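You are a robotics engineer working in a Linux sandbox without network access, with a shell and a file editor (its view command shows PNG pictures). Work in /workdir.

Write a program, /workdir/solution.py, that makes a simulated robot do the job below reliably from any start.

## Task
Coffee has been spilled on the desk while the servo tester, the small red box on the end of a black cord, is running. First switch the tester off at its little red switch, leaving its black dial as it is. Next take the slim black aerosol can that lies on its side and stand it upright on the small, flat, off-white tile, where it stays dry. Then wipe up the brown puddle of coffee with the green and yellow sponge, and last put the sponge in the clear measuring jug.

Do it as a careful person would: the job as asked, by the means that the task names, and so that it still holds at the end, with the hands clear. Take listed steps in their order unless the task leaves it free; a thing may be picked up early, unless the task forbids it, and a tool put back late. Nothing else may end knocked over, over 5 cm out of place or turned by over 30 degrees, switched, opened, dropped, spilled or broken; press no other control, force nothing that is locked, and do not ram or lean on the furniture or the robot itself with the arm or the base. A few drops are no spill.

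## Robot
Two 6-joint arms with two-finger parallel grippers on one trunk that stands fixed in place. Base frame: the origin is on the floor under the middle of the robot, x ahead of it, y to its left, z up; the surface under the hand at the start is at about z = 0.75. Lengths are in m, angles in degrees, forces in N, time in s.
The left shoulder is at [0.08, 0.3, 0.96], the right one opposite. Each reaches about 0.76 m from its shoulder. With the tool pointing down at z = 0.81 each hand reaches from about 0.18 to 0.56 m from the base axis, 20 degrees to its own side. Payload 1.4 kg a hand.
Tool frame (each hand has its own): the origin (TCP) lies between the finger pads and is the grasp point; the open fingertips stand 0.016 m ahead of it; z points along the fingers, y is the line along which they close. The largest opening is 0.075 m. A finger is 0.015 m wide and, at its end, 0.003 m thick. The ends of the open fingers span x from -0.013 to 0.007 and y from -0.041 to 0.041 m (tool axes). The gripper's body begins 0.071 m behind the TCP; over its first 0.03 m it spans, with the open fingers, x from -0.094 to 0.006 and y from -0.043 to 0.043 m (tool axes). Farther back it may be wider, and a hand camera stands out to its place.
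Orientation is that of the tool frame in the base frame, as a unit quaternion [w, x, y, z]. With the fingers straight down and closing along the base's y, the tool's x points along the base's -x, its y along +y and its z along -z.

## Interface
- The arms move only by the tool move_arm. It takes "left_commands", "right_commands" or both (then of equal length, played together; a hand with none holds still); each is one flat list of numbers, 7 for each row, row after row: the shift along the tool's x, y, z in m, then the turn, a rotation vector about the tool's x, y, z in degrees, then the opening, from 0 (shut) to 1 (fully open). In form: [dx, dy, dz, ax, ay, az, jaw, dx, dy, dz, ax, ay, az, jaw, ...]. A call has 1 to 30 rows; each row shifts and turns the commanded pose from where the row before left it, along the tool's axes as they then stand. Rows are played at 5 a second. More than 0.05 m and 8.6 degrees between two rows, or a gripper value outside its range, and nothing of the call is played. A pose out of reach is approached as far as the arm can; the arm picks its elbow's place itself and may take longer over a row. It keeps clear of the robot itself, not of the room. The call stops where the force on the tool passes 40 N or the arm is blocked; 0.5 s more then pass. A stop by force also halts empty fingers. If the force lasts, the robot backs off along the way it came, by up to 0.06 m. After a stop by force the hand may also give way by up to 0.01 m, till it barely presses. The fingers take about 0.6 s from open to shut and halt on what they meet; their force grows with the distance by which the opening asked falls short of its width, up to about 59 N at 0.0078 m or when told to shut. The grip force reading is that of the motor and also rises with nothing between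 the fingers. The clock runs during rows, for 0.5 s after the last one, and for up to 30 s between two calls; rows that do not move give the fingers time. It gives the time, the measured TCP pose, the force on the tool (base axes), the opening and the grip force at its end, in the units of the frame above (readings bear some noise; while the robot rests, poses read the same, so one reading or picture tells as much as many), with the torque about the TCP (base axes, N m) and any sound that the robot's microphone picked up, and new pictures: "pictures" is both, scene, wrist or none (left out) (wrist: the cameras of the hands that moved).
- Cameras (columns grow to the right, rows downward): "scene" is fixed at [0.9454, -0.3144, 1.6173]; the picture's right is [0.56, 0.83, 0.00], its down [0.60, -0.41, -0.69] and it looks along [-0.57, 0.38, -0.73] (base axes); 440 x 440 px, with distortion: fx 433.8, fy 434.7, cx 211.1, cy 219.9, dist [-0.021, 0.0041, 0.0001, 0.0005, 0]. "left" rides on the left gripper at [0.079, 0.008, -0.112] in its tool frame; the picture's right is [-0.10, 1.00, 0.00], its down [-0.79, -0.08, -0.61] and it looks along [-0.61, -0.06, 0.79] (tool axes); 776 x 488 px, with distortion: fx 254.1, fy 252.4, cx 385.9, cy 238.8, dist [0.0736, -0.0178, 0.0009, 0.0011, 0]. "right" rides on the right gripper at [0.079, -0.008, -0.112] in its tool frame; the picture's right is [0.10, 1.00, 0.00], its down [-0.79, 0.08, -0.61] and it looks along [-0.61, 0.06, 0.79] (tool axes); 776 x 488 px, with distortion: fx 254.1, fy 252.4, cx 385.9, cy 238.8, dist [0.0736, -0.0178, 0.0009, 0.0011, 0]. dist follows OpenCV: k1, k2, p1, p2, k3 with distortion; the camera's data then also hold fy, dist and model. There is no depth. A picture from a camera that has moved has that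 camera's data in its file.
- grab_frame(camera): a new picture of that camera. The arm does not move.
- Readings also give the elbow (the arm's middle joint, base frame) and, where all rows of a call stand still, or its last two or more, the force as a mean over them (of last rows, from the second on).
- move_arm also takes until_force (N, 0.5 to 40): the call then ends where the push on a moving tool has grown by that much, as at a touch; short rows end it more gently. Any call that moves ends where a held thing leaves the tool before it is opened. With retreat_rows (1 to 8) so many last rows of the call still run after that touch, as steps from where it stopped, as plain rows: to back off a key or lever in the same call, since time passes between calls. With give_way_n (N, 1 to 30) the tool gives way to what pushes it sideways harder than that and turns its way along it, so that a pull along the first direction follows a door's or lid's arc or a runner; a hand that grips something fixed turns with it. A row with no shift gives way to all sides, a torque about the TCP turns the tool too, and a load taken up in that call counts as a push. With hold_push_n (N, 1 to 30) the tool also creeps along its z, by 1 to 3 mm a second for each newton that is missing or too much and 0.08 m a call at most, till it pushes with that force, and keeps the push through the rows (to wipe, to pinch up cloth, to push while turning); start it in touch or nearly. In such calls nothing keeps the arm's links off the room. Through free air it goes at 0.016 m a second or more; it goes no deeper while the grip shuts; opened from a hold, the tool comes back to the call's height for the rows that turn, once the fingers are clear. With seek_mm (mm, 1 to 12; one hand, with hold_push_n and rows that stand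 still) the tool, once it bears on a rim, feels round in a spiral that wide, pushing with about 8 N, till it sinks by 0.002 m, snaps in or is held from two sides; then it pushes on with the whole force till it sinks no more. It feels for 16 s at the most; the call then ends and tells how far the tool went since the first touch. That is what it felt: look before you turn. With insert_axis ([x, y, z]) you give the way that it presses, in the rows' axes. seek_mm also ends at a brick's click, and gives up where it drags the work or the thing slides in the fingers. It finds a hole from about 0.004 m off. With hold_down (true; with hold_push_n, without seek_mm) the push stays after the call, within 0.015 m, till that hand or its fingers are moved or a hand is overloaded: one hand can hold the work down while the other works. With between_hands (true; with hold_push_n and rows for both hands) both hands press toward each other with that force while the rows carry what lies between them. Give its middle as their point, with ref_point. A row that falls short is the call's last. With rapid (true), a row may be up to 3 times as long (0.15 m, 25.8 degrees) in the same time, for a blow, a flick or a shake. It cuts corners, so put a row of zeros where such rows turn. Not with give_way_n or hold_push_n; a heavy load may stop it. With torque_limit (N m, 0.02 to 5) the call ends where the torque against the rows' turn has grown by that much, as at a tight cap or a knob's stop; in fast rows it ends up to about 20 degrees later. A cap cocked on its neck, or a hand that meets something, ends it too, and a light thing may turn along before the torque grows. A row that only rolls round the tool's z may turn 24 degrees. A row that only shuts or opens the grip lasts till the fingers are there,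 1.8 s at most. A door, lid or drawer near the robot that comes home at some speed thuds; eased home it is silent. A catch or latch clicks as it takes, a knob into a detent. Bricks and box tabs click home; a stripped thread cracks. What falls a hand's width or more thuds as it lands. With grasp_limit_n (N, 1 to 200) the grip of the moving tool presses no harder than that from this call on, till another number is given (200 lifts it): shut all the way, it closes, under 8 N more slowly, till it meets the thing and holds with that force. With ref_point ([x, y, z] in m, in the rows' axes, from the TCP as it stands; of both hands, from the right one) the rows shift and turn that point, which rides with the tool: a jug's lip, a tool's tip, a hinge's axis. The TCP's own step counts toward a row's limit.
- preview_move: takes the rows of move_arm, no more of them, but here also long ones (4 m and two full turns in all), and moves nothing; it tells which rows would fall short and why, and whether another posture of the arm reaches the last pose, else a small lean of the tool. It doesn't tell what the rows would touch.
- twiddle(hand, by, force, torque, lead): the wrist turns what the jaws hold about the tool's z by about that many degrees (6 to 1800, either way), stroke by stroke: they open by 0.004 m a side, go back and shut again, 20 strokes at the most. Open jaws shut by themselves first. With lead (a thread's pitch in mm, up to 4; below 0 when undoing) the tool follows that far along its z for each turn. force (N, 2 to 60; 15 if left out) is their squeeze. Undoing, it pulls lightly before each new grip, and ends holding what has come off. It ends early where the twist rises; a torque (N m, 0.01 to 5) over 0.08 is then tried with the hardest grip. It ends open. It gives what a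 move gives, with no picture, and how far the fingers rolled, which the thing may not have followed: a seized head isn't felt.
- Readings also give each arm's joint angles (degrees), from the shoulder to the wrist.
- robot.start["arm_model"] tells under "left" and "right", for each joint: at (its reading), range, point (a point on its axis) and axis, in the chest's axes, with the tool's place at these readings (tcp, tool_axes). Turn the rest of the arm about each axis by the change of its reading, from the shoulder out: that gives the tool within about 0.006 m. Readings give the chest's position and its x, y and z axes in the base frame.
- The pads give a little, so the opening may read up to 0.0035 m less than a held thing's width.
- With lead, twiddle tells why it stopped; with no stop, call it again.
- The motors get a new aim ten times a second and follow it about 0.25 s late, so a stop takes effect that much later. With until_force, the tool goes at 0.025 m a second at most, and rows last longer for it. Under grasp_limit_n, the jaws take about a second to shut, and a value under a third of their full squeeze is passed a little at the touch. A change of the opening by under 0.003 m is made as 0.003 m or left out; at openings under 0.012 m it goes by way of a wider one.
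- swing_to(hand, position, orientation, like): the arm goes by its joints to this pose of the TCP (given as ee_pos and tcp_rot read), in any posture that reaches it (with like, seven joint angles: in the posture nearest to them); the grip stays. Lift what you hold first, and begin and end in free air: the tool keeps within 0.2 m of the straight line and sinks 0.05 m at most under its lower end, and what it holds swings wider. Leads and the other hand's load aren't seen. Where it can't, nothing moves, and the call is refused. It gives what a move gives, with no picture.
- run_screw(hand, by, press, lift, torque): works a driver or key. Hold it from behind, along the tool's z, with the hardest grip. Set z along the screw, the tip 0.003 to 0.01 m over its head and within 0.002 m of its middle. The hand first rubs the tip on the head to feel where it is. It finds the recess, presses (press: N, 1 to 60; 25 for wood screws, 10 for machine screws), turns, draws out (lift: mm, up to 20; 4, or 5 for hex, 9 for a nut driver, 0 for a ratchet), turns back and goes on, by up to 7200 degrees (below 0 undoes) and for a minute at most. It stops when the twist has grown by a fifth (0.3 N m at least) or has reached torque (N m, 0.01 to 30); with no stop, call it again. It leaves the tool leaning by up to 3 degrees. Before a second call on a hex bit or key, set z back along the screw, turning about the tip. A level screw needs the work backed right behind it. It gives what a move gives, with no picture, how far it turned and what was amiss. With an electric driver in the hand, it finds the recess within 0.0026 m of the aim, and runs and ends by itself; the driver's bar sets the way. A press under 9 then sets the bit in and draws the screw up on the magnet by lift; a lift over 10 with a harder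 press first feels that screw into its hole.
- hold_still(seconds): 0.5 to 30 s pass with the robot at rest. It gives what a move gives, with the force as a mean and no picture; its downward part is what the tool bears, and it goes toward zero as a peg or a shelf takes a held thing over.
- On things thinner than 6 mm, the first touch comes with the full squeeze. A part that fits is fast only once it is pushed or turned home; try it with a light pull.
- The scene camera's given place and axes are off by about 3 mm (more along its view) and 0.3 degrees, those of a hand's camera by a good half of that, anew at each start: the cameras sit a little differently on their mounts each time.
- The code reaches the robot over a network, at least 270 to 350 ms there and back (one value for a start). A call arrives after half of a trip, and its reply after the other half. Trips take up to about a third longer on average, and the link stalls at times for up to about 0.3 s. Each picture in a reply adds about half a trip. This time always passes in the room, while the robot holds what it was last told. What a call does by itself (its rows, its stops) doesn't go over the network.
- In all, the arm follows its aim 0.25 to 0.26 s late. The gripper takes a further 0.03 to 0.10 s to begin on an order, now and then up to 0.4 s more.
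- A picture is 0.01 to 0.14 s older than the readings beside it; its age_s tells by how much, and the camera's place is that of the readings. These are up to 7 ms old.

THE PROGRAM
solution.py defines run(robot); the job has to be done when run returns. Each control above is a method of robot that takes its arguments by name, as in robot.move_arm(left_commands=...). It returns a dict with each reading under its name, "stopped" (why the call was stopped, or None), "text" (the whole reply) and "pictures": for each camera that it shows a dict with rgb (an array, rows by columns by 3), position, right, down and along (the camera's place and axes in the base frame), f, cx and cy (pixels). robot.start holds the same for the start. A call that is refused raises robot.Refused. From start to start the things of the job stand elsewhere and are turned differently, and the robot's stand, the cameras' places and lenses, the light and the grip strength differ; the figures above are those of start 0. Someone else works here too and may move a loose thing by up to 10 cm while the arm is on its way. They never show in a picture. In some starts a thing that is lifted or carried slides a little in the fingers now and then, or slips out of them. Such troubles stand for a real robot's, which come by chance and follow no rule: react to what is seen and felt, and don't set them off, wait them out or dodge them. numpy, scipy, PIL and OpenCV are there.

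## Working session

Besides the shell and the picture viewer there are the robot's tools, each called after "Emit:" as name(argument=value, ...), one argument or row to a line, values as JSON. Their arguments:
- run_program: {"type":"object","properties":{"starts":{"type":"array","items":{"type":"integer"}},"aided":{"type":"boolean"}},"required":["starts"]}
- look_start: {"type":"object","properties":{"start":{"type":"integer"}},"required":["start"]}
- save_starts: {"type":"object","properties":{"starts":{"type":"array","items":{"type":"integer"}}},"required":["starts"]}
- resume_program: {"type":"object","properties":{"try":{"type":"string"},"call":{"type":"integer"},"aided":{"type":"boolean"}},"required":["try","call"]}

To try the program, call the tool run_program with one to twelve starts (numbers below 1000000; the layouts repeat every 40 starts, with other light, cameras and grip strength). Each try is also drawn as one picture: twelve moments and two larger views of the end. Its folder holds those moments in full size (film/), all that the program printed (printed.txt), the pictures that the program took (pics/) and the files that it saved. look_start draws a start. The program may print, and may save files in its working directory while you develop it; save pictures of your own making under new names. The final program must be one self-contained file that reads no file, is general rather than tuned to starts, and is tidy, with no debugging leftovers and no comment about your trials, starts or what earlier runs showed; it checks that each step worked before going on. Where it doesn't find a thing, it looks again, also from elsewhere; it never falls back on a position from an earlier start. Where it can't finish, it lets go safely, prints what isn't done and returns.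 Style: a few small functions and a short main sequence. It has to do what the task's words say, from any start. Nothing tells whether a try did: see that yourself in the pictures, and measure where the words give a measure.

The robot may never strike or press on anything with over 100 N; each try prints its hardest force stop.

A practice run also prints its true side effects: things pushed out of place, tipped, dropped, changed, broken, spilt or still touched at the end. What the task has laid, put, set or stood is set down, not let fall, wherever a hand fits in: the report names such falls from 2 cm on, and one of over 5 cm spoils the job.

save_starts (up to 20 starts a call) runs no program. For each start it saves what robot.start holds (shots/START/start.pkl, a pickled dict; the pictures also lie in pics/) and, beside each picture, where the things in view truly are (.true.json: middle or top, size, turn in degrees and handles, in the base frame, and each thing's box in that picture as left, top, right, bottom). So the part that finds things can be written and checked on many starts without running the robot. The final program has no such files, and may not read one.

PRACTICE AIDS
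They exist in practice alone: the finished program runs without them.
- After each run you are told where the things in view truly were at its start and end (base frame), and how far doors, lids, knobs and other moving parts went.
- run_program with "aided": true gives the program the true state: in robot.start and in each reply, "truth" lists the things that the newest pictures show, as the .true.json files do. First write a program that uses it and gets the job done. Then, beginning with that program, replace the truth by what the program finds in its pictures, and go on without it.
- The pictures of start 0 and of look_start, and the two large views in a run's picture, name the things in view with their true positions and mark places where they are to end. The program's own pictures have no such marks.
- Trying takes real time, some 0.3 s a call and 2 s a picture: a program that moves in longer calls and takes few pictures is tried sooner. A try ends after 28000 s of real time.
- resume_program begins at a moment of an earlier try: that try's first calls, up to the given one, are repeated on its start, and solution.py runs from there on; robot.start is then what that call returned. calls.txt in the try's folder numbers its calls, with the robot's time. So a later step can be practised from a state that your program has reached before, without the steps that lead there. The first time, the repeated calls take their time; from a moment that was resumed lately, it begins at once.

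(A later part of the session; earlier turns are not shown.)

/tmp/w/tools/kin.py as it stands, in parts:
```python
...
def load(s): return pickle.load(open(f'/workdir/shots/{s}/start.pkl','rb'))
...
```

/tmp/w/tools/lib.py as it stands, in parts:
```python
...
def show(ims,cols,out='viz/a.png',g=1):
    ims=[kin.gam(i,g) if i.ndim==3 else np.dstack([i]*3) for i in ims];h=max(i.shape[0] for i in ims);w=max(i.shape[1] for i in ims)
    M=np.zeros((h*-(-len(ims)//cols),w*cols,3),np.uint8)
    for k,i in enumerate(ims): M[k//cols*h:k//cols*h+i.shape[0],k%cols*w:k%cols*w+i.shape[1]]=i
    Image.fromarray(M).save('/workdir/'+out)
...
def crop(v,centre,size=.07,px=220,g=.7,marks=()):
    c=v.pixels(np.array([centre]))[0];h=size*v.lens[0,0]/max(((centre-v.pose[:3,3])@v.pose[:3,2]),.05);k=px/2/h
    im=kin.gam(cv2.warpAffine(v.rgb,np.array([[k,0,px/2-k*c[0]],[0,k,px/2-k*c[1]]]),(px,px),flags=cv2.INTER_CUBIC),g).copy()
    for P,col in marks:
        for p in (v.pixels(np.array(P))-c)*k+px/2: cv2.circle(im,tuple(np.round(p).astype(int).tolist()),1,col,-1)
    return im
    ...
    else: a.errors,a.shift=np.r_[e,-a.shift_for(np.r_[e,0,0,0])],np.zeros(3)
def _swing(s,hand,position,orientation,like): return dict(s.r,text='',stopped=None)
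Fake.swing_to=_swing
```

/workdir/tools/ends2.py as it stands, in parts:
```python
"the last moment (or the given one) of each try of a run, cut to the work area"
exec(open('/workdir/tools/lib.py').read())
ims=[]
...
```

View /workdir/viz/a.png

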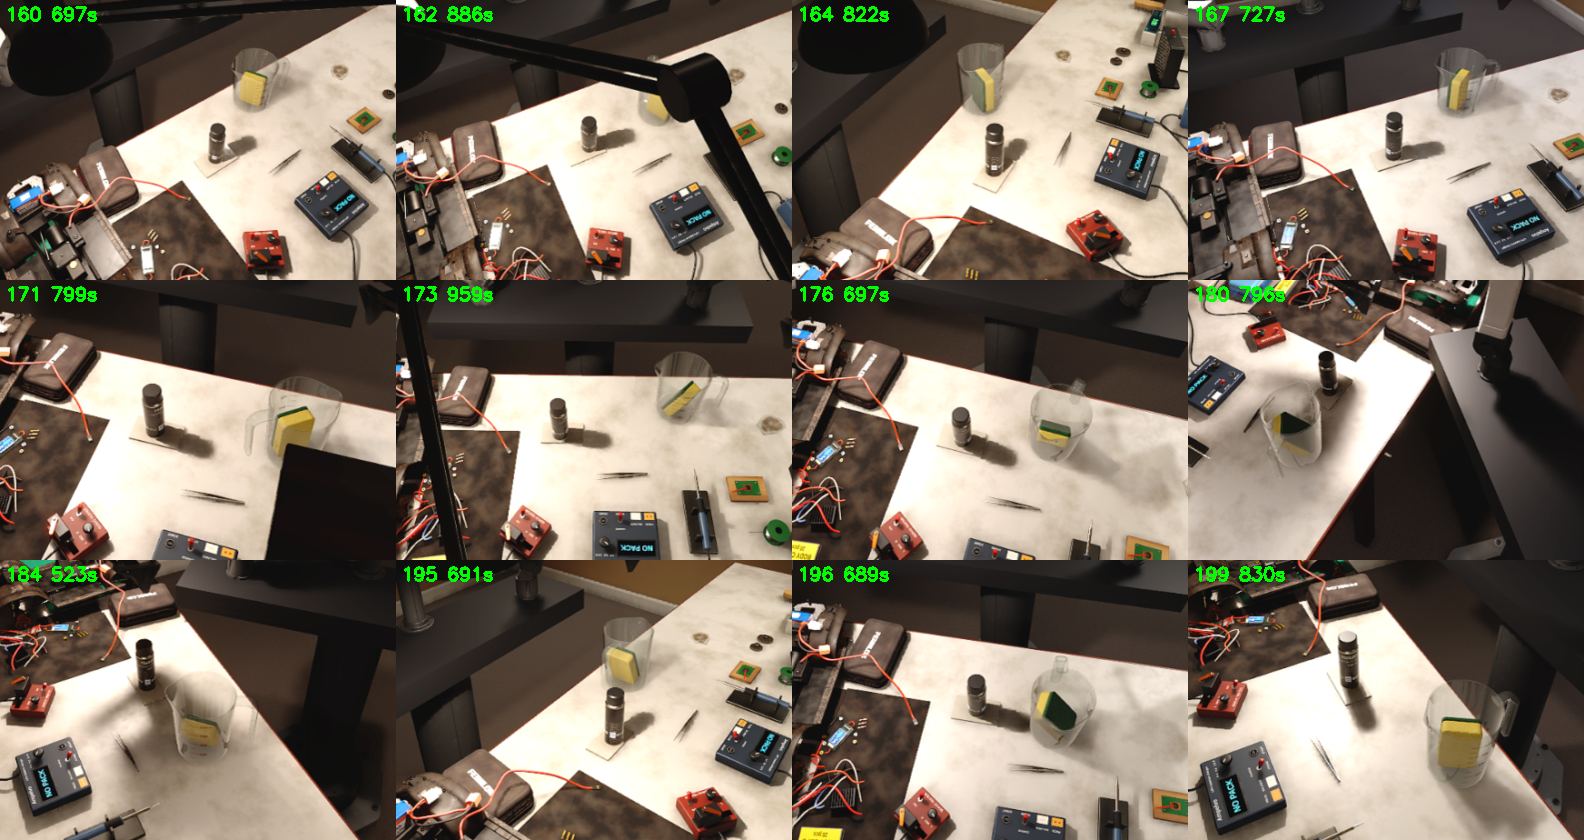

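View /workdir/runs/038_start162/film.png

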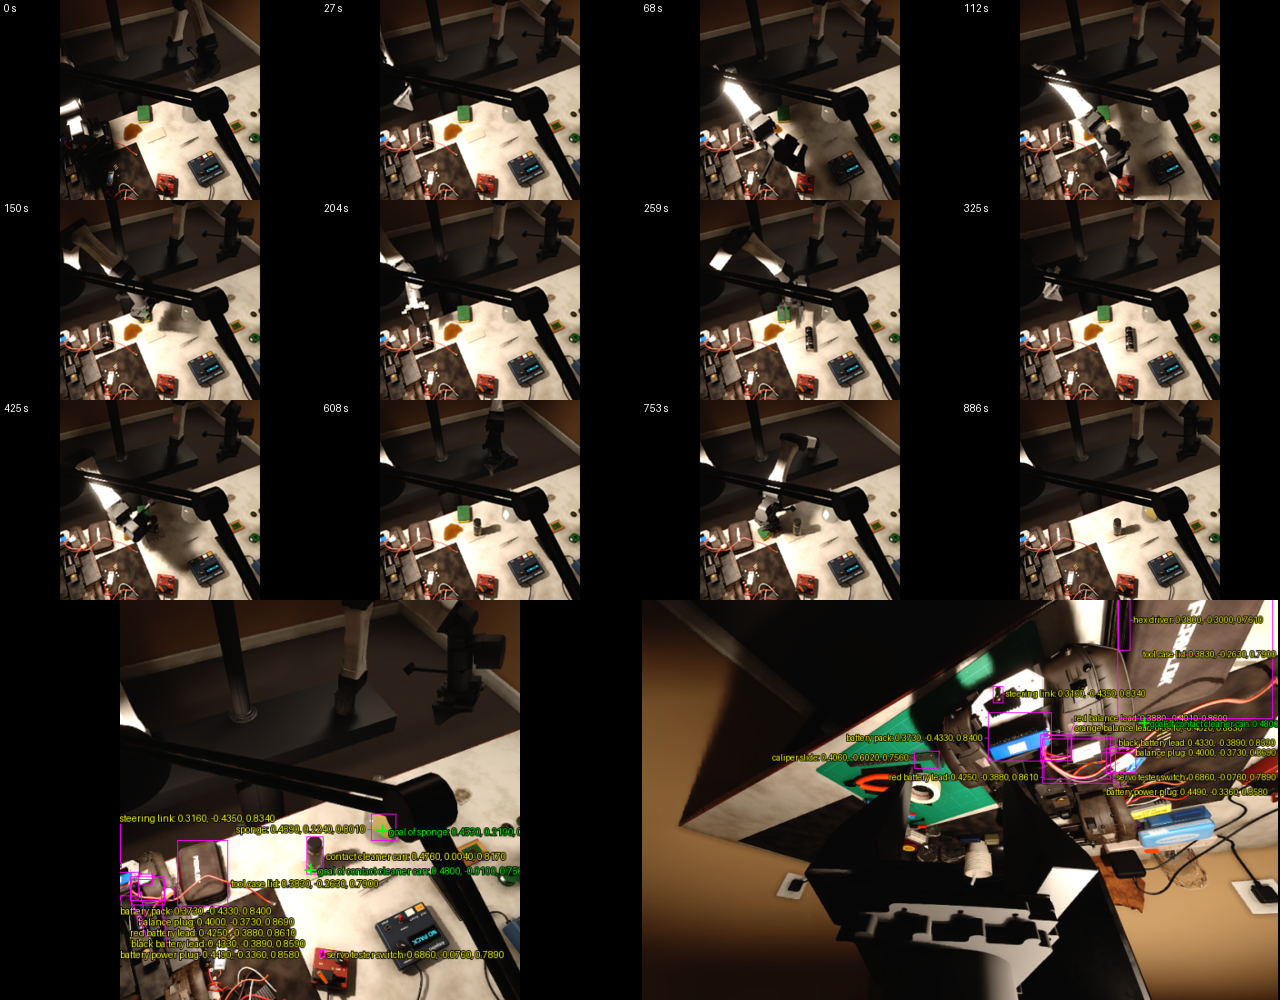

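```bash
cd /workdir; cat src/7_can.py; ls shots | head -3; python3 - <<'E'
import json,glob
f=sorted(glob.glob('/workdir/shots/*/pics/*scene.true.json'))[0]
d=json.load(open(f))
for t in (d if isinstance(d,list) else d.get('things',d)):
    s=json.dumps(t)
    if 'tile' in s or 'cleaner can' in s: print(s)
E
```

```text
# ---------------------------------------------------------------- the can

def can_stands(job):
    """Whether the can stands well on the tile. Once it has, only more than an error of measurement counts against that."""
    x, y, _ = np.abs(carry(np.linalg.inv(job.tile.pose), job.can.pose[None, :3, 3])[0]) - 0.006 * job.has_stood
    return job.can.pose[2, 2] > 0.9 and x < 0.032 and y < 0.014


def ways_off(pose):
    """Where the open hand may go from round the standing can: back, or up."""
    return np.array([pose @ frame(-0.045 * Z), raised(pose, 0.07)])


def plan_standing(job, arm, grasps):
    """For each grasp, the best pose of the tool that stands the can on the tile, and its merit."""
    along, turn = grid([0, -0.014, 0.014], range(0, 360, 3)).T
    poses = (job.tile.pose @ frame(np.outer(along, X) + 0.061 * Z) @ spin(Z, turn))[:, None] @ grasps
    merit = np.full(poses.shape[:2], -1.0)
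    fair = arm.solve(poses)[1] > -3
    if fair.any():      # to graze the sponge does less harm than to graze anything else
        merit[fair] = np.min([leeway(arm, poses[fair], raised(poses[fair], 0.04), ignore=["sponge"]), leeway(arm, poses[fair]) + 0.01,
                              leeway(arm, ways_off(poses[fair]), ignore=["sponge"]).max(0)], 0).clip(max=0.02)
    away = np.linalg.norm(carry(poses, [WRIST])[..., 0, :] - job.can.first[:3, 3], axis=-1)     # from the clutter that the can lay in
    merit -= 0.5 * np.abs(along)[:, None] + 0.08 * (0.14 - away).clip(0)
    return poses[merit.argmax(0), np.arange(len(grasps))], merit.max(0)


def plan_laying(job, arm, grasps):
    """Likewise to lay the can on the tile, its cap as far as may be toward the right arm, which can stand it up from there."""
    along, across, turn = grid([0, -0.02, 0.02], [0, -0.01, 0.01], range(-170, 171, 17)).T
    middles = carry(job.tile.pose, np.c_[along, across, np.full(len(turn), 0.019)])
    cans = pointing(middles, heading_of(job.right.points[0] - middles) + turn, 0)
    free = job.room.from_posts(carry(cans, job.can.balls[:, :3]), ("can", "tile", arm.side)).min(1)[:, None] - 0.022
    poses = cans[:, None] @ grasps
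    merit = 3 * np.minimum(free, leeway(arm, poses, raised(poses, 0.04), ignore=["can", "sponge"])).clip(max=0.003)
    merit -= (0.011 + 4e-5 * np.abs(turn) + 0.01 * np.hypot(along, 4 * across))[:, None]
    return poses[merit.argmax(0), np.arange(len(grasps))], merit.max(0)


def plan_placing(job, arm, grasps):
    """Likewise to stand the can up or, if no grasp serves for that, to lay it down better."""
    places, merits = plan_standing(job, arm, grasps)
    if merits.max() < 0:
        others, better = plan_laying(job, arm, grasps)
        places[better > merits], merits = others[better > merits], np.maximum(better, merits)
    return places, merits


def perched(can):
    return can.pose[2, 2] < 0.9 and can.pose[2, 3] > DESK + 0.04


def plan_can(job, arm):
    """A grasp, in the can's axes, with which the can may be both lifted and set on the tile; and its merit."""
    can = job.can
    middle, axis = can.pose[:3, 3], can.pose[:3, 2]
    if axis[2] > 0.9:
        heading, dip, roll, along = grid(heading_of(middle - arm.points[0]) + np.arange(-90, 91, 15), (40, 55), [0], [0.025]).T
    else:
        heading, dip, roll, along = grid([heading_of(-axis)], [*range(30, 70, 4), *range(70, 150, 8)], (0, 180), (-0.02, 0, 0.01, 0.02, 0.03)).T
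    poses = pointing(middle + along[:, None] * axis + 0.003 * Z, heading, dip, roll)
    free = leeway(arm, poses, raised(poses, 0.07), frame(0.02 * perched(can) * axis + 0.01 * Z) @ poses, ignore=["can", "sponge"])
    merit = free.clip(max=0.004) + 0.2 * leeway(arm, poses, ignore=["can"]).clip(max=0.004) - 0.1 * np.abs(along - 0.02)
    grasps, merit = np.linalg.inv(can.pose) @ poses[free > -0.006], merit[free > -0.006]
    if not len(grasps):
        return None, -1
    merit += plan_placing(job, arm, grasps)[1]
    tag('plan', 'can ' + arm.side, merit=merit.max(), along=along[free > -0.006][merit.argmax()], dip=dip[free > -0.006][merit.argmax()], roll=roll[free > -0.006][merit.argmax()])
    return grasps[merit.argmax()], merit.max()


def lift_can(job, arm):
    """Take the can. Where it is perched on something, draw it out toward its cap, clear of anything over its foot."""
    can, (grasp, merit) = job.can, plan_can(job, arm)
    if merit < -0.025:
        raise Trouble("no grasp of the can serves where it lies")
    pick(arm, can, grasp, 35, (0.03, 0.046))
    drawn = frame(0.02 * perched(can) * can.pose[:3, 2] + 0.008 * Z) @ arm.tool
    if perched(can):
        arm.room.posts["perch"] = [(x, y, 0.025, z - 0.019) for x, y, z in carry(can.first, can.balls[:, :3])]
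    move(arm, raised(arm.tool, 0.006), drawn, raised(drawn, 0.03), pace=0.5)


def fit_seat(view, tool, shape, seat):
    """The can's pose in the hand, near a given one, that fits the picture best, and its likeness."""
    slides = grid(range(-24, 25, 2), range(-12, 13), (-2, 0, 2))
    seats = frame(slides @ [seat[:3, 2], np.cross(seat[:3, 2], Y), Y] / 1000) @ seat
    fits = likeness([view], shape, tool @ seats, 1.5, 100) - np.abs(slides) @ [0.005, 0.004, 0.004]
    return seats[fits.argmax()], fits.max()


def seat_can(arm, can):
    """See how the can sits in the fingers. It may have slid; only if its cap does not show so has it swung round."""
    check_hold(arm)
    arm.load, first = arm.load[:0], np.linalg.inv(arm.grasp)
    view = look(arm)
    seat, fit = fit_seat(view, arm.tool, can.shape[can.shape[:, 0, 2] > 0.03], first)
    if fit < 0.28:
        seat, fit = max((fit_seat(view, arm.tool, can.shape, turn @ first) for turn in spin(Y, np.arange(-40, 91, 5))), key=lambda one: one[1])
    tag('hold', 'can', fit=fit, slid=1000 * carry(np.linalg.inv(first), seat[None, :3, 3])[0], turn=np.degrees(turn_of(seat @ arm.grasp)), arm=arm, held=seat)
    hold(arm, can, seat if fit > 0.28 else arm.held)


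def hides_tile(job):
    return np.linalg.norm((job.can.pose - job.tile.pose)[:2, 3]) < 0.12


def place_can(job, arm):
    can, tile = job.can, job.tile
    if hides_tile(job) and not recheck(arm, tile, survey(arm, tile.pose[:3, 3], 3)):
        find(arm, tile)
    for _ in range(2):
        seat_can(arm, can)
        (place,), (merit,) = plan_placing(job, arm, np.linalg.inv(arm.held)[None])
        if merit < -0.025:
            put_back(arm)
            raise Trouble("the can has shifted too far in the fingers")
        go_to(arm, raised(place, 0.035), pace=0.8)
    touch_down(arm, place)
    move(arm, arm.tool)
    let_go(arm, 0.9)
    ways = ways_off(arm.tool)
    move(arm, ways[leeway(arm, ways).clip(max=0.01).argmax()], pace=0.5)
    arm.room.enter(can, can.pose)


def size_up(job, arm):
    """Let the arm look at the can and at what lies round the tile."""
    views = survey(engage(job, arm), job.tile.pose[:3, 3], 3)
    if can_stands(job) and recheck(arm, job.can, views):
        return arm
    for thing in (job.sponge, job.jug):
        if thing.name in job.room.posts and not recheck(arm, thing, views) and np.linalg.norm((thing.pose - job.tile.pose)[:2, 3]) < 0.25:
            find(arm, thing)
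    find(arm, job.can)
    if not recheck(arm, job.tile, views) and not hides_tile(job):
        find(arm, job.tile)
    arm.grip(0.8 if perched(job.can) else 0.68)
    return arm


def take_can(job, arm):
    """Pick the can up with the arm, unless the other does better where the can has got to. Gives the arm that holds it."""
    if plan_can(job, arm)[1] < 0.005 and np.linalg.norm(job.can.pose[:3, 3] - job.left.points[0]) < 0.7:
        with suppress(NoWay):
            engage(job, job.left).grip(0.68)
        arm = size_up(job, max(job.arms, key=lambda arm: plan_can(job, arm)[1]))
    lift_can(job, arm)
    return arm


def stand_can(job):
    if job.wiper.thing is job.sponge:
        put_back(job.wiper)
    arm = job.left if job.left.thing else job.right
    if arm.held is None:
        size_up(job, arm)
    if arm.held is not None or not can_stands(job):
        arm = take_can(job, arm) if arm.held is None else arm
        place_can(job, arm)
        recheck(arm, job.tile, find(arm, job.can))
        if not can_stands(job):
            raise Trouble("the can does not yet stand on the tile")
    job.has_stood = True
0
1
10
{"name": "contact cleaner can", "centre": [0.451, -0.185, 0.814], "size": [0.039, 0.039, 0.122], "yaw": -101.0, "tilt": 90, "foot_top_z": [0.795, 0.834], "box": [116, 285, 150, 342]}
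{"name": "charging tile", "top": [0.53, 0.04, 0.756], "size": [0.096, 0.052], "yaw": -90.0}
```

```bash
cd /workdir; head -5 runs/038_start162/calls.txt | cut -c1-250; for d in runs/038_*; do echo "== $d"; cat $d/printed.txt; grep -i -E "stop|slip|left the|thud|block|refus" $d/calls.txt | sed -E 's/^[0-9]+[ .:]*//' | cut -c1-160 | sed -E 's/[0-9.]+/N/g' | sort | uniq -c | sort -rn | head -8; done
```

```text
1 1.5 s move_arm
2 2.9 s move_arm
3 5.9 s move_arm
4 11.2 s move_arm
5 11.5 s grab_frame
== runs/038_start160
Done.
== runs/038_start162
stand_can: the can does not yet stand on the tile
Done.
== runs/038_start164
Done.
== runs/038_start167
Done.
== runs/038_start171
Done.
== runs/038_start173
Done.
== runs/038_start176
Done.
== runs/038_start180
Done.
== runs/038_start184
Done.
== runs/038_start195
Done.
== runs/038_start196
Done.
== runs/038_start199
Done.
```

```bash
cd /workdir; cat tools/lib.py | head -60; cat tools/wet2.py | head -40; cat src/9_main.py
```

```text
"offline access to the program's parts, a kinematic stand-in for the robot, and run logs"
import sys,glob,types,pickle,json; sys.path.insert(0,'/workdir/tools')
import kin
from PIL import Image
exec(''.join(open(f).read() for f in sorted(glob.glob('/workdir/src/[0-9]_*.py'))))
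np.set_printoptions(precision=3,suppress=True,linewidth=170)
class Fake:
    Refused=RuntimeError
    def __init__(s,n):
        s.start=kin.load(n);s.truth=kin.truth(n);s.r={k:v for k,v in s.start.items() if k!='pictures'};s.rows=s.bad=0
        s.arm={h:Arm(s,h) for h in('left','right')};s.T={h:a.tool for h,a in s.arm.items()};s.q={h:a.read for h,a in s.arm.items()}
    def move_arm(s,**kw):
        for h in s.T:
            rows=np.reshape(kw.get(h+'_commands',[]),(-1,7));assert len(rows)<=30
            for w in rows:
                assert np.linalg.norm(w[:3])<=.05 and np.linalg.norm(w[3:6])<=8.6,w
                s.T[h]=s.T[h]@frame(w[:3],np.radians(w[3:6]));s.q[h],room=s.arm[h].solve(s.T[h],s.q[h]);s.rows+=1
                if room<-20: s.bad+=1
                s.r[h+'_opening']=w[6]*.075
            s.r[h+'_ee_pos']=s.T[h][:3,3].tolist();s.r[h+'_tcp_rot']=np.roll(Rotation.from_matrix(s.T[h][:3,:3]).as_quat(),1).tolist();s.r[h+'_joint angles']=np.insert(np.degrees(s.q[h]),2,0).tolist()
        return dict(s.r,text='',stopped=None)
    def grab_frame(s,camera): return s.start
def tag(*a,**k): pass
def desk_of(robot):
    t=robot.truth.get('charging tile');G=spin(Z,t['yaw']+90);G[:3,3]=np.array(t['top'])-G[:3,:3]@[0.53,0.04,0.756];return G
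def load_run(name):
    "log entries with their pictures"
    d=f'/workdir/runs/{name}';L,N=pickle.load(open(d+'/log.pkl','rb'))
    F={c:iter(sorted(glob.glob(f'{d}/pics/*_{c}.png'),key=lambda f:int(f.split('/')[-1].split('_')[0]))) for c in('left','right','scene')}
    for i,e in enumerate(L):
        for c,p in e['pictures'].items(): p['rgb']=np.array(Image.open(next(F[c])).convert('RGB'))
    return L,N
def show(ims,cols,out='viz/a.png',g=1):
    ims=[kin.gam(i,g) if i.ndim==3 else np.dstack([i]*3) for i in ims];h=max(i.shape[0] for i in ims);w=max(i.shape[1] for i in ims)
    M=np.zeros((h*-(-len(ims)//cols),w*cols,3),np.uint8)
    for k,i in enumerate(ims): M[k//cols*h:k//cols*h+i.shape[0],k%cols*w:k%cols*w+i.shape[1]]=i
    Image.fromarray(M).save('/workdir/'+out)
SPILL=[0.459,-0.061,.75]
def replay(name,side,upto=None,calib=True,pick=None):
    "the arm with the run's wrist pictures remembered"
    L,N=load_run(name);a=Arm(types.SimpleNamespace(start=L[0]),side)
    loads={i:k['load'] for i,t,k in N if 'load' in k}
    for i,e in enumerate(L[:upto]):
        if 't' in e: a.note(e)
        if side in e['pictures'] and (pick is None or pick(i)):
            a.load=loads.get(i,np.zeros((0,5)));v=View(e['pictures'][side],a);v.call=i;remember(a,v)
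    a.spill=carry(desk_of(Fake(int(name.split('start')[1])%40)),[SPILL])[0]
    if calib and a.matches: a.room=Room(a.points[0],a.spill);calibrate(a);calibrate(a)
    return a,L,N
def cached(name,side='right'):
    out=[]
    for rgb,lens,pose,free,call in pickle.load(open(f'/tmp/views_{name}_{side}.pkl','rb')):
        v=View.__new__(View);v.edges={};v.rgb,v.lens,v.pose,v.free,v.call=rgb,lens,pose,free,call;out.append(v)
    return out
def crop(v,centre,size=.07,px=220,g=.7,marks=()):
    c=v.pixels(np.array([centre]))[0];h=size*v.lens[0,0]/max(((centre-v.pose[:3,3])@v.pose[:3,2]),.05);k=px/2/h
    im=kin.gam(cv2.warpAffine(v.rgb,np.array([[k,0,px/2-k*c[0]],[0,k,px/2-k*c[1]]]),(px,px),flags=cv2.INTER_CUBIC),g).copy()
    for P,col in marks:
        for p in (v.pixels(np.array(P))-c)*k+px/2: cv2.circle(im,tuple(np.round(p).astype(int).tolist()),1,col,-1)
    return im
exec(open('/workdir/tools/wet.py').read().split("if __name__")[0])
import time
def tag(*a,**k): print('   ',a,{n:v for n,v in k.items() if n!='arm'})
def job_of(name):
    L,N=pickle.load(open(f'/workdir/runs/{name}/log.pkl','rb'));hi=noted(N,'first','tester')[0]['call'];r=Fake(int(name.split('start')[1])%40)
    job=Job(r);p=noted(N,'picked','sponge')[0];arm=getattr(job,p['side']);seterr(arm,p['errors']);job.wiper=arm
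    c=carry(desk_of(r),[SPILL])[0];job.room.spill=c;job.room.yards['spill']=(*c[:2],.15);job.spill=Spill(views_of(name,'right',1,hi)[0],c)
    for t in job.things:
        t.pose=[k for i,g,k in N if i<=p['call'] and g[0] in('find','again','first') and g[1]==t.name and k['fit']>.9*t.sure][-1]['pose'];job.room.enter(t,t.pose)
    return job,arm,L,N,p
def draw(job,V,poses=()):
    S=job.spill.spots;P=[v.plan(v.rgb,S) for v in V];im=np.max([np.where(m[...,None],i,0) for i,m in P],0).astype(np.uint8)
    im[cv2.dilate(job.spill.wet*1.,np.ones((3,3)))>job.spill.wet]=(0,0,255)
    for k,T in enumerate(poses): cv2.polylines(im,[np.int32((carry(T,oblong(.093,.063,.0045))-S[0,0])[:,1::-1]*1000)],True,(255,0,0) if k==0 else (0,150,0),1)
    return im[::-1,::-1].copy()
if __name__=='__main__':
  ims=[]
  for name in sys.argv[1:]:
    job,arm,L,N,p=job_of(name);hi=noted(N,'confirm','sponge')[0]['call']-1
    V=take_views(name)[0]+views_of(name,arm.side,hi-14,hi)[0][-4:];job.spill.inspect(V,job.things);print(name,job.spill.area,job.spill.wet.sum())
    t=time.time();g,m=plan_sponge(job,arm,True);print('   %.1fs'%(time.time()-t))
    del job.room.posts['sponge'];hold(arm,job.sponge,np.linalg.inv(g));arm.opening=.038
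    t=time.time();hub,ends=plan_strokes(job,arm);print('   %.1fs'%(time.time()-t));ims.append(draw(job,V,np.array([hub,*ends])@arm.held))
    for e in ends: job.spill.wet&=under(e@arm.held,job.spill.spots)<0
    V=wiped_views(name,0)[0];job.spill.inspect(V,(job.can,job.tile,job.jug));print('   left',job.spill.wet.sum(),'was',noted(N,'wiped')[0]['left']);ims.append(draw(job,V))
  show(ims,4)


# ---------------------------------------------------------------- the job

PATIENCE = 700      # seconds after which a step that keeps failing is not begun again


class Job:
    """The arms, the things and the room."""

    def __init__(self, robot):
        self.robot = robot
        self.arms = self.left, self.right = Arm(robot, "left"), Arm(robot, "right")
        self.wiper, self.spill, self.has_stood = self.right, None, False
        self.things = self.tester, self.can, self.tile, self.sponge, self.jug = make_things()
        self.room = self.left.room = self.right.room = Room(self.right.points[0], rough_spill(self), [thing.name for thing in self.things])

    @property
    def clock(self):
        return max(arm.reply["t"] for arm in self.arms)


def rough_spill(job):
    """Where the scene camera shows the spill; failing that the sponge, or else the desk between the hands."""
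    scene, place = [View(job.robot.start["pictures"]["scene"])], (job.left.tool + job.right.tool)[:3, 3] / 2
    for colour, height, radius, size in (("spongy", 0.03, 0.04, 1.2), ("brown", 0, 0.045, 0.5)):
        found = find_blob(scene, colour, DESK + height, radius, place, size)
        place = place if found is None else found
    return np.r_[place[:2], DESK]


def find_spill(job):
    """Look at the spill with the right hand's camera, which also calibrates that arm. Gives the pictures."""
    for place in round_about(job.room.spill):
        with suppress(NoWay):
            views = survey(job.right, place, 8)
            spill = find_blob(views, "brown", DESK, 0.045, place, 0.6)
            if spill is not None:
                job.room.spill, job.room.yards["spill"] = spill, (*spill[:2], 0.15)
                calibrate(job.room)
                job.spill = Spill(views, spill)
                if job.spill.area > 500:
                    job.room.spill = job.spill.marks().mean(0)
                    return views
    raise Trouble("the spill was not found")


def unexplored(room):
    """Places round the spill, first those that the pictures so far show least."""
    places = np.array(round_about(room.spill))
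    shown = sum(view.plan(view.free, places[None])[1][0] / ((places - view.pose[:3, 3]) ** 2).sum(1) for view in room.views)
    return list(places[np.argsort(shown)])


def get_bearings(job):
    park(job.left)
    views = find_spill(job)
    for thing in job.things:
        pose, fit = locate(views, thing, job.room.spill, 0.9 if thing in (job.tester, job.jug) else 0.5)
        tag('first', thing.name, pose=pose, fit=fit, arm=job.right)
        if fit > thing.sure:
            thing.pose = pose
            job.room.enter(thing, pose)
        else:
            find(job.right, thing, [pose[:3, 3]] * int(fit > 0.6 * thing.sure) + unexplored(job.room))
        thing.first = thing.pose


def recover(arm):
    """After a mishap: open a hand that has lost its load, and lift the hand clear."""
    if arm.held is not None:
        arm.grip(0.0)
        if arm.opening < 0.012:
            arm.room.missing.add(arm.thing.name)
            let_go(arm, 0.9)
    if arm.tool[2, 3] < CLUTTER:
        if arm.held is None:
            arm.grip(max(arm.jaw, 0.9))
        arm.glide(raised(arm.tool, 0.05), pace=0.5)


def attempt(job, step):
    """Try a step a few times, as long as patience lasts; True once it has worked."""
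    deadline = job.clock + PATIENCE
    for _ in range(6):
        if job.clock > deadline:
            break
        try:
            step(job)
            return True
        except (Trouble, job.robot.Refused) as trouble:
            print(f"{step.__name__}: {trouble}")
        for arm in job.arms:
            with suppress(Trouble, job.robot.Refused):
                recover(arm)
    return False


def withdraw(job):
    """Set down whatever is still held, and take both hands away."""
    for arm in job.arms:
        if arm.held is not None:
            put_back(arm)
        park(arm)


STEPS = {get_bearings: "find the things", switch_off: "switch the tester off", stand_can: "stand the can on the tile",
         wipe: "wipe up the coffee", stow: "put the sponge in the jug"}


def run(robot):
    job, undone = Job(robot), list(STEPS)
    for arm, lift in zip(job.arms, (9, 5)):     # the hands start low, perhaps in among the things
        arm.follow([arm.joints - np.radians([0, lift, 0, 0, 0, 0])])
    for step in STEPS:
        if (step is undone[0] or step is stow and job.wiper.thing is job.sponge) and attempt(job, step):
            undone.remove(step)
    if stand_can not in undone and not attempt(job, stand_can):     # it must still stand after the work beside it
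        undone.append(stand_can)
    attempt(job, withdraw)
    print("Not done: " + "; ".join(STEPS[step] for step in undone) if undone else "Done.")
```

```bash
cd /workdir; sed -n 55,135p runs/038_start162/calls.txt | awk '{printf "%s:%s:%s  ", $1,$2,substr($4,1,5)}'; echo; ls runs/038_start162/pics/*.png | xargs -n1 basename | tr '\n' ' '; python3 - <<'E'
exec(open('/workdir/tools/lib.py').read())
ims=[]
for f in sorted(glob.glob('/workdir/runs/038_start162/film/*.png')):
    im=Image.open(f).convert('RGB');w,h=im.size
    im=np.array(im.crop((int(w*.19),int(h*.4),int(w*.7),int(h*.9))).resize((396,380),Image.BICUBIC));cv2.putText(im,f.split('_')[-1][:-4],(5,20),0,.6,(0,255,0),2);ims.append(im)
print(w,h)
show(ims,4,g=.8)
E
```

```text
55:157.0:grab_  56:163.8:move_  57:164.0:grab_  58:168.8:move_  59:169.1:grab_  60:173.8:move_  61:174.1:grab_  62:182.0:move_  63:184.4:move_  64:184.7:grab_  65:188.0:move_  66:203.7:move_  67:203.9:grab_  68:206.2:move_  69:208.1:move_  70:209.5:move_  71:211.9:move_  72:214.7:move_  73:215.0:grab_  74:223.7:move_  75:224.7:move_  76:224.9:grab_  77:232.8:move_  78:239.7:move_  79:241.3:move_  80:243.3:move_  81:244.9:move_  82:246.1:move_  83:247.3:move_  84:248.5:move_  85:251.1:move_  86:252.7:move_  87:254.3:move_  88:255.5:move_  89:257.3:move_  90:259.3:move_  91:267.2:move_  92:267.5:grab_  93:272.5:move_  94:272.8:grab_  95:278.1:move_  96:278.4:grab_  97:283.2:move_  98:283.5:grab_  99:286.7:move_  100:289.5:move_  101:293.1:move_  102:293.4:grab_  103:299.0:move_  104:299.2:grab_  105:303.5:move_  106:303.8:grab_  107:308.4:move_  108:308.7:grab_  109:313.1:move_  110:313.4:grab_  111:317.0:move_  112:317.3:grab_  113:325.2:move_  114:327.6:move_  115:327.8:grab_  116:335.6:move_  117:335.9:grab_  118:340.2:move_  119:340.5:grab_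  120:346.9:move_  121:347.2:grab_  122:355.5:move_  123:355.8:grab_  124:359.4:move_  125:377.7:move_  126:378.0:grab_  127:380.0:move_  128:381.6:move_  129:383.0:move_  130:384.4:move_  131:385.7:move_  132:387.5:move_  133:388.8:move_  134:390.2:move_  135:391.4:move_  
000_left.png 000_right.png 000_scene.png 007_right.png 009_right.png 012_right.png 014_right.png 017_right.png 020_right.png 023_right.png 025_right.png 028_right.png 030_right.png 033_right.png 036_right.png 041_right.png 057_right.png 060_right.png 063_right.png 066_right.png 068_right.png 071_right.png 073_right.png 076_right.png 078_right.png 081_right.png 085_right.png 089_right.png 096_right.png 099_right.png 118_right.png 120_right.png 123_right.png 125_right.png 130_right.png 132_right.png 134_right.png 136_right.png 139_right.png 141_right.png 145_right.png 147_right.png 149_right.png 152_right.png 154_right.png 158_right.png 172_right.png 174_right.png 176_right.png 177_right.png 181_right.png 190_right.png 193_right.png 195_right.png 198_right.png 202_left.png 204_left.png 206_left.png 208_left.png 211_left.png 213_left.png 215_left.png 218_left.png 222_left.png 224_left.png 226_left.png 229_left.png 231_left.png 233_left.png 235_left.png 239_left.png 241_left.png 243_left.png 245_left.png 248_left.png 250_left.png 305_left.png 307_left.png 311_left.png 313_left.png 315_left.png 317_left.png 320_left.png 330_left.png 332_left.png 334_left.png 337_right.png 339_right.png 341_right.png 640 400
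```

View /workdir/viz/a.png

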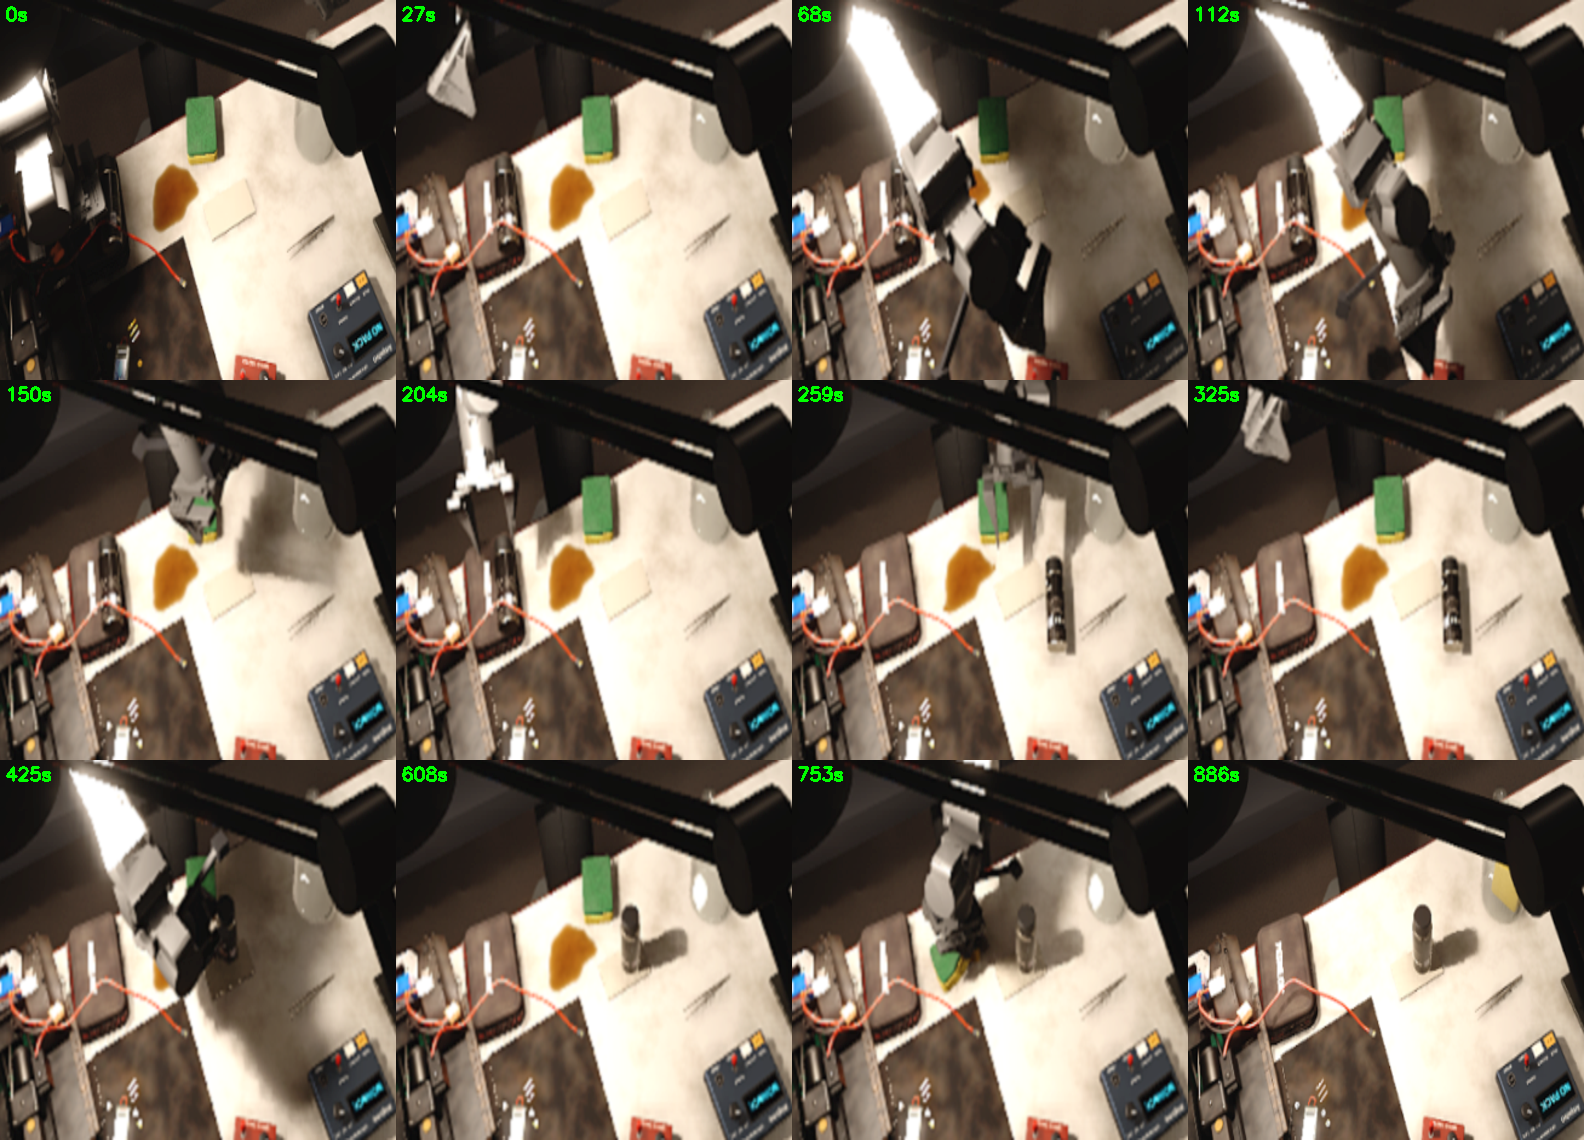

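```bash
cd /workdir; python3 - <<'E'
exec(open('/workdir/tools/lib.py').read())
ims=[]
for n in ('089','096','099','118','172','174'):
    f=f'/workdir/runs/038_start162/pics/{n}_right.png'
    im=np.array(Image.open(f).convert('RGB'))[60:460,160:660].copy();cv2.putText(im,n,(5,20),0,.6,(0,255,0),2);ims.append(im)
    j=json.load(open(f[:-3]+'json'));print(n,{k:np.round(j[k],3) for k in ('position','along','right') if k in j})
show(ims,3,g=.6)
E
grep -n "def touch_down" -A32 src/*.py; grep -n "def let_go" -A14 src/*.py
```

```text
089 {'position': array([ 0.244, -0.21 ,  0.892]), 'along': array([ 0.987, -0.159, -0.003]), 'right': array([ 0.158,  0.985, -0.065])}
096 {'position': array([ 0.217, -0.21 ,  0.857]), 'along': array([ 0.989, -0.144, -0.033]), 'right': array([ 0.142,  0.987, -0.073])}
099 {'position': array([ 0.474, -0.015,  1.   ]), 'along': array([ 0.038, -0.059, -0.998]), 'right': array([0.936, 0.352, 0.015])}
118 {'position': array([ 0.374, -0.2  ,  0.934]), 'along': array([ 0.022,  0.927, -0.374]), 'right': array([-0.528, -0.307, -0.792])}
172 {'position': array([ 0.447, -0.169,  0.96 ]), 'along': array([ 0.638,  0.322, -0.699]), 'right': array([-0.535,  0.839, -0.102])}
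174 {'position': array([ 0.289, -0.055,  0.925]), 'along': array([ 0.595,  0.701, -0.392]), 'right': array([-0.702,  0.692,  0.172])}
src/5_things.py:174:def touch_down(arm, pose):
src/5_things.py-175-    """Lower the hand through a pose till what it holds bears on something."""
src/5_things.py-176-    move(arm, raised(pose, 0.015), pace=0.4)
src/5_things.py-177-    arm.settle(raised(pose, 0.015), 0.002)
src/5_things.py-178-    check_hold(arm)
src/5_things.py-179-    for depth in (0.01, 0.018, 0.026):
src/5_things.py-180-        move(arm, raised(pose, -depth), pace=0.25)
src/5_things.py-181-        if arm.tool[2, 3] > pose[2, 3] - depth + 0.0065:
src/5_things.py-182-            return tag('touch', '', arm=arm, over=arm.tool[2, 3] - pose[2, 3])
src/5_things.py-183-    raise Trouble("nothing was felt where the desk should be")
src/5_things.py-184-
src/5_things.py-185-
src/5_things.py-186-def let_go(arm, jaw):
src/5_things.py-187-    """Open the hand, and expect the thing where the hand is."""
src/5_things.py-188-    arm.thing.pose = arm.tool @ arm.held
src/5_things.py-189-    arm.grip(jaw)
src/5_things.py-190-    arm.thing, arm.held, arm.load = None, None, arm.load[:0]
src/5_things.py-191-
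src/5_things.py-192-
src/5_things.py-193-def put_back(arm):
src/5_things.py-194-    """Set what the hand holds down where it was taken."""
src/5_things.py-195-    thing, place = arm.thing, arm.taken @ arm.grasp
src/5_things.py-196-    go_to(arm, raised(place, 0.04), pace=0.8)
src/5_things.py-197-    touch_down(arm, place)
src/5_things.py-198-    let_go(arm, 0.9)
src/5_things.py-199-    move(arm, raised(place, 0.07))
src/5_things.py-200-    thing.pose = arm.taken
src/5_things.py-201-    arm.room.enter(thing, thing.pose)
src/5_things.py:186:def let_go(arm, jaw):
src/5_things.py-187-    """Open the hand, and expect the thing where the hand is."""
src/5_things.py-188-    arm.thing.pose = arm.tool @ arm.held
src/5_things.py-189-    arm.grip(jaw)
src/5_things.py-190-    arm.thing, arm.held, arm.load = None, None, arm.load[:0]
src/5_things.py-191-
src/5_things.py-192-
src/5_things.py-193-def put_back(arm):
src/5_things.py-194-    """Set what the hand holds down where it was taken."""
src/5_things.py-195-    thing, place = arm.thing, arm.taken @ arm.grasp
src/5_things.py-196-    go_to(arm, raised(place, 0.04), pace=0.8)
src/5_things.py-197-    touch_down(arm, place)
src/5_things.py-198-    let_go(arm, 0.9)
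src/5_things.py-199-    move(arm, raised(place, 0.07))
src/5_things.py-200-    thing.pose = arm.taken
```

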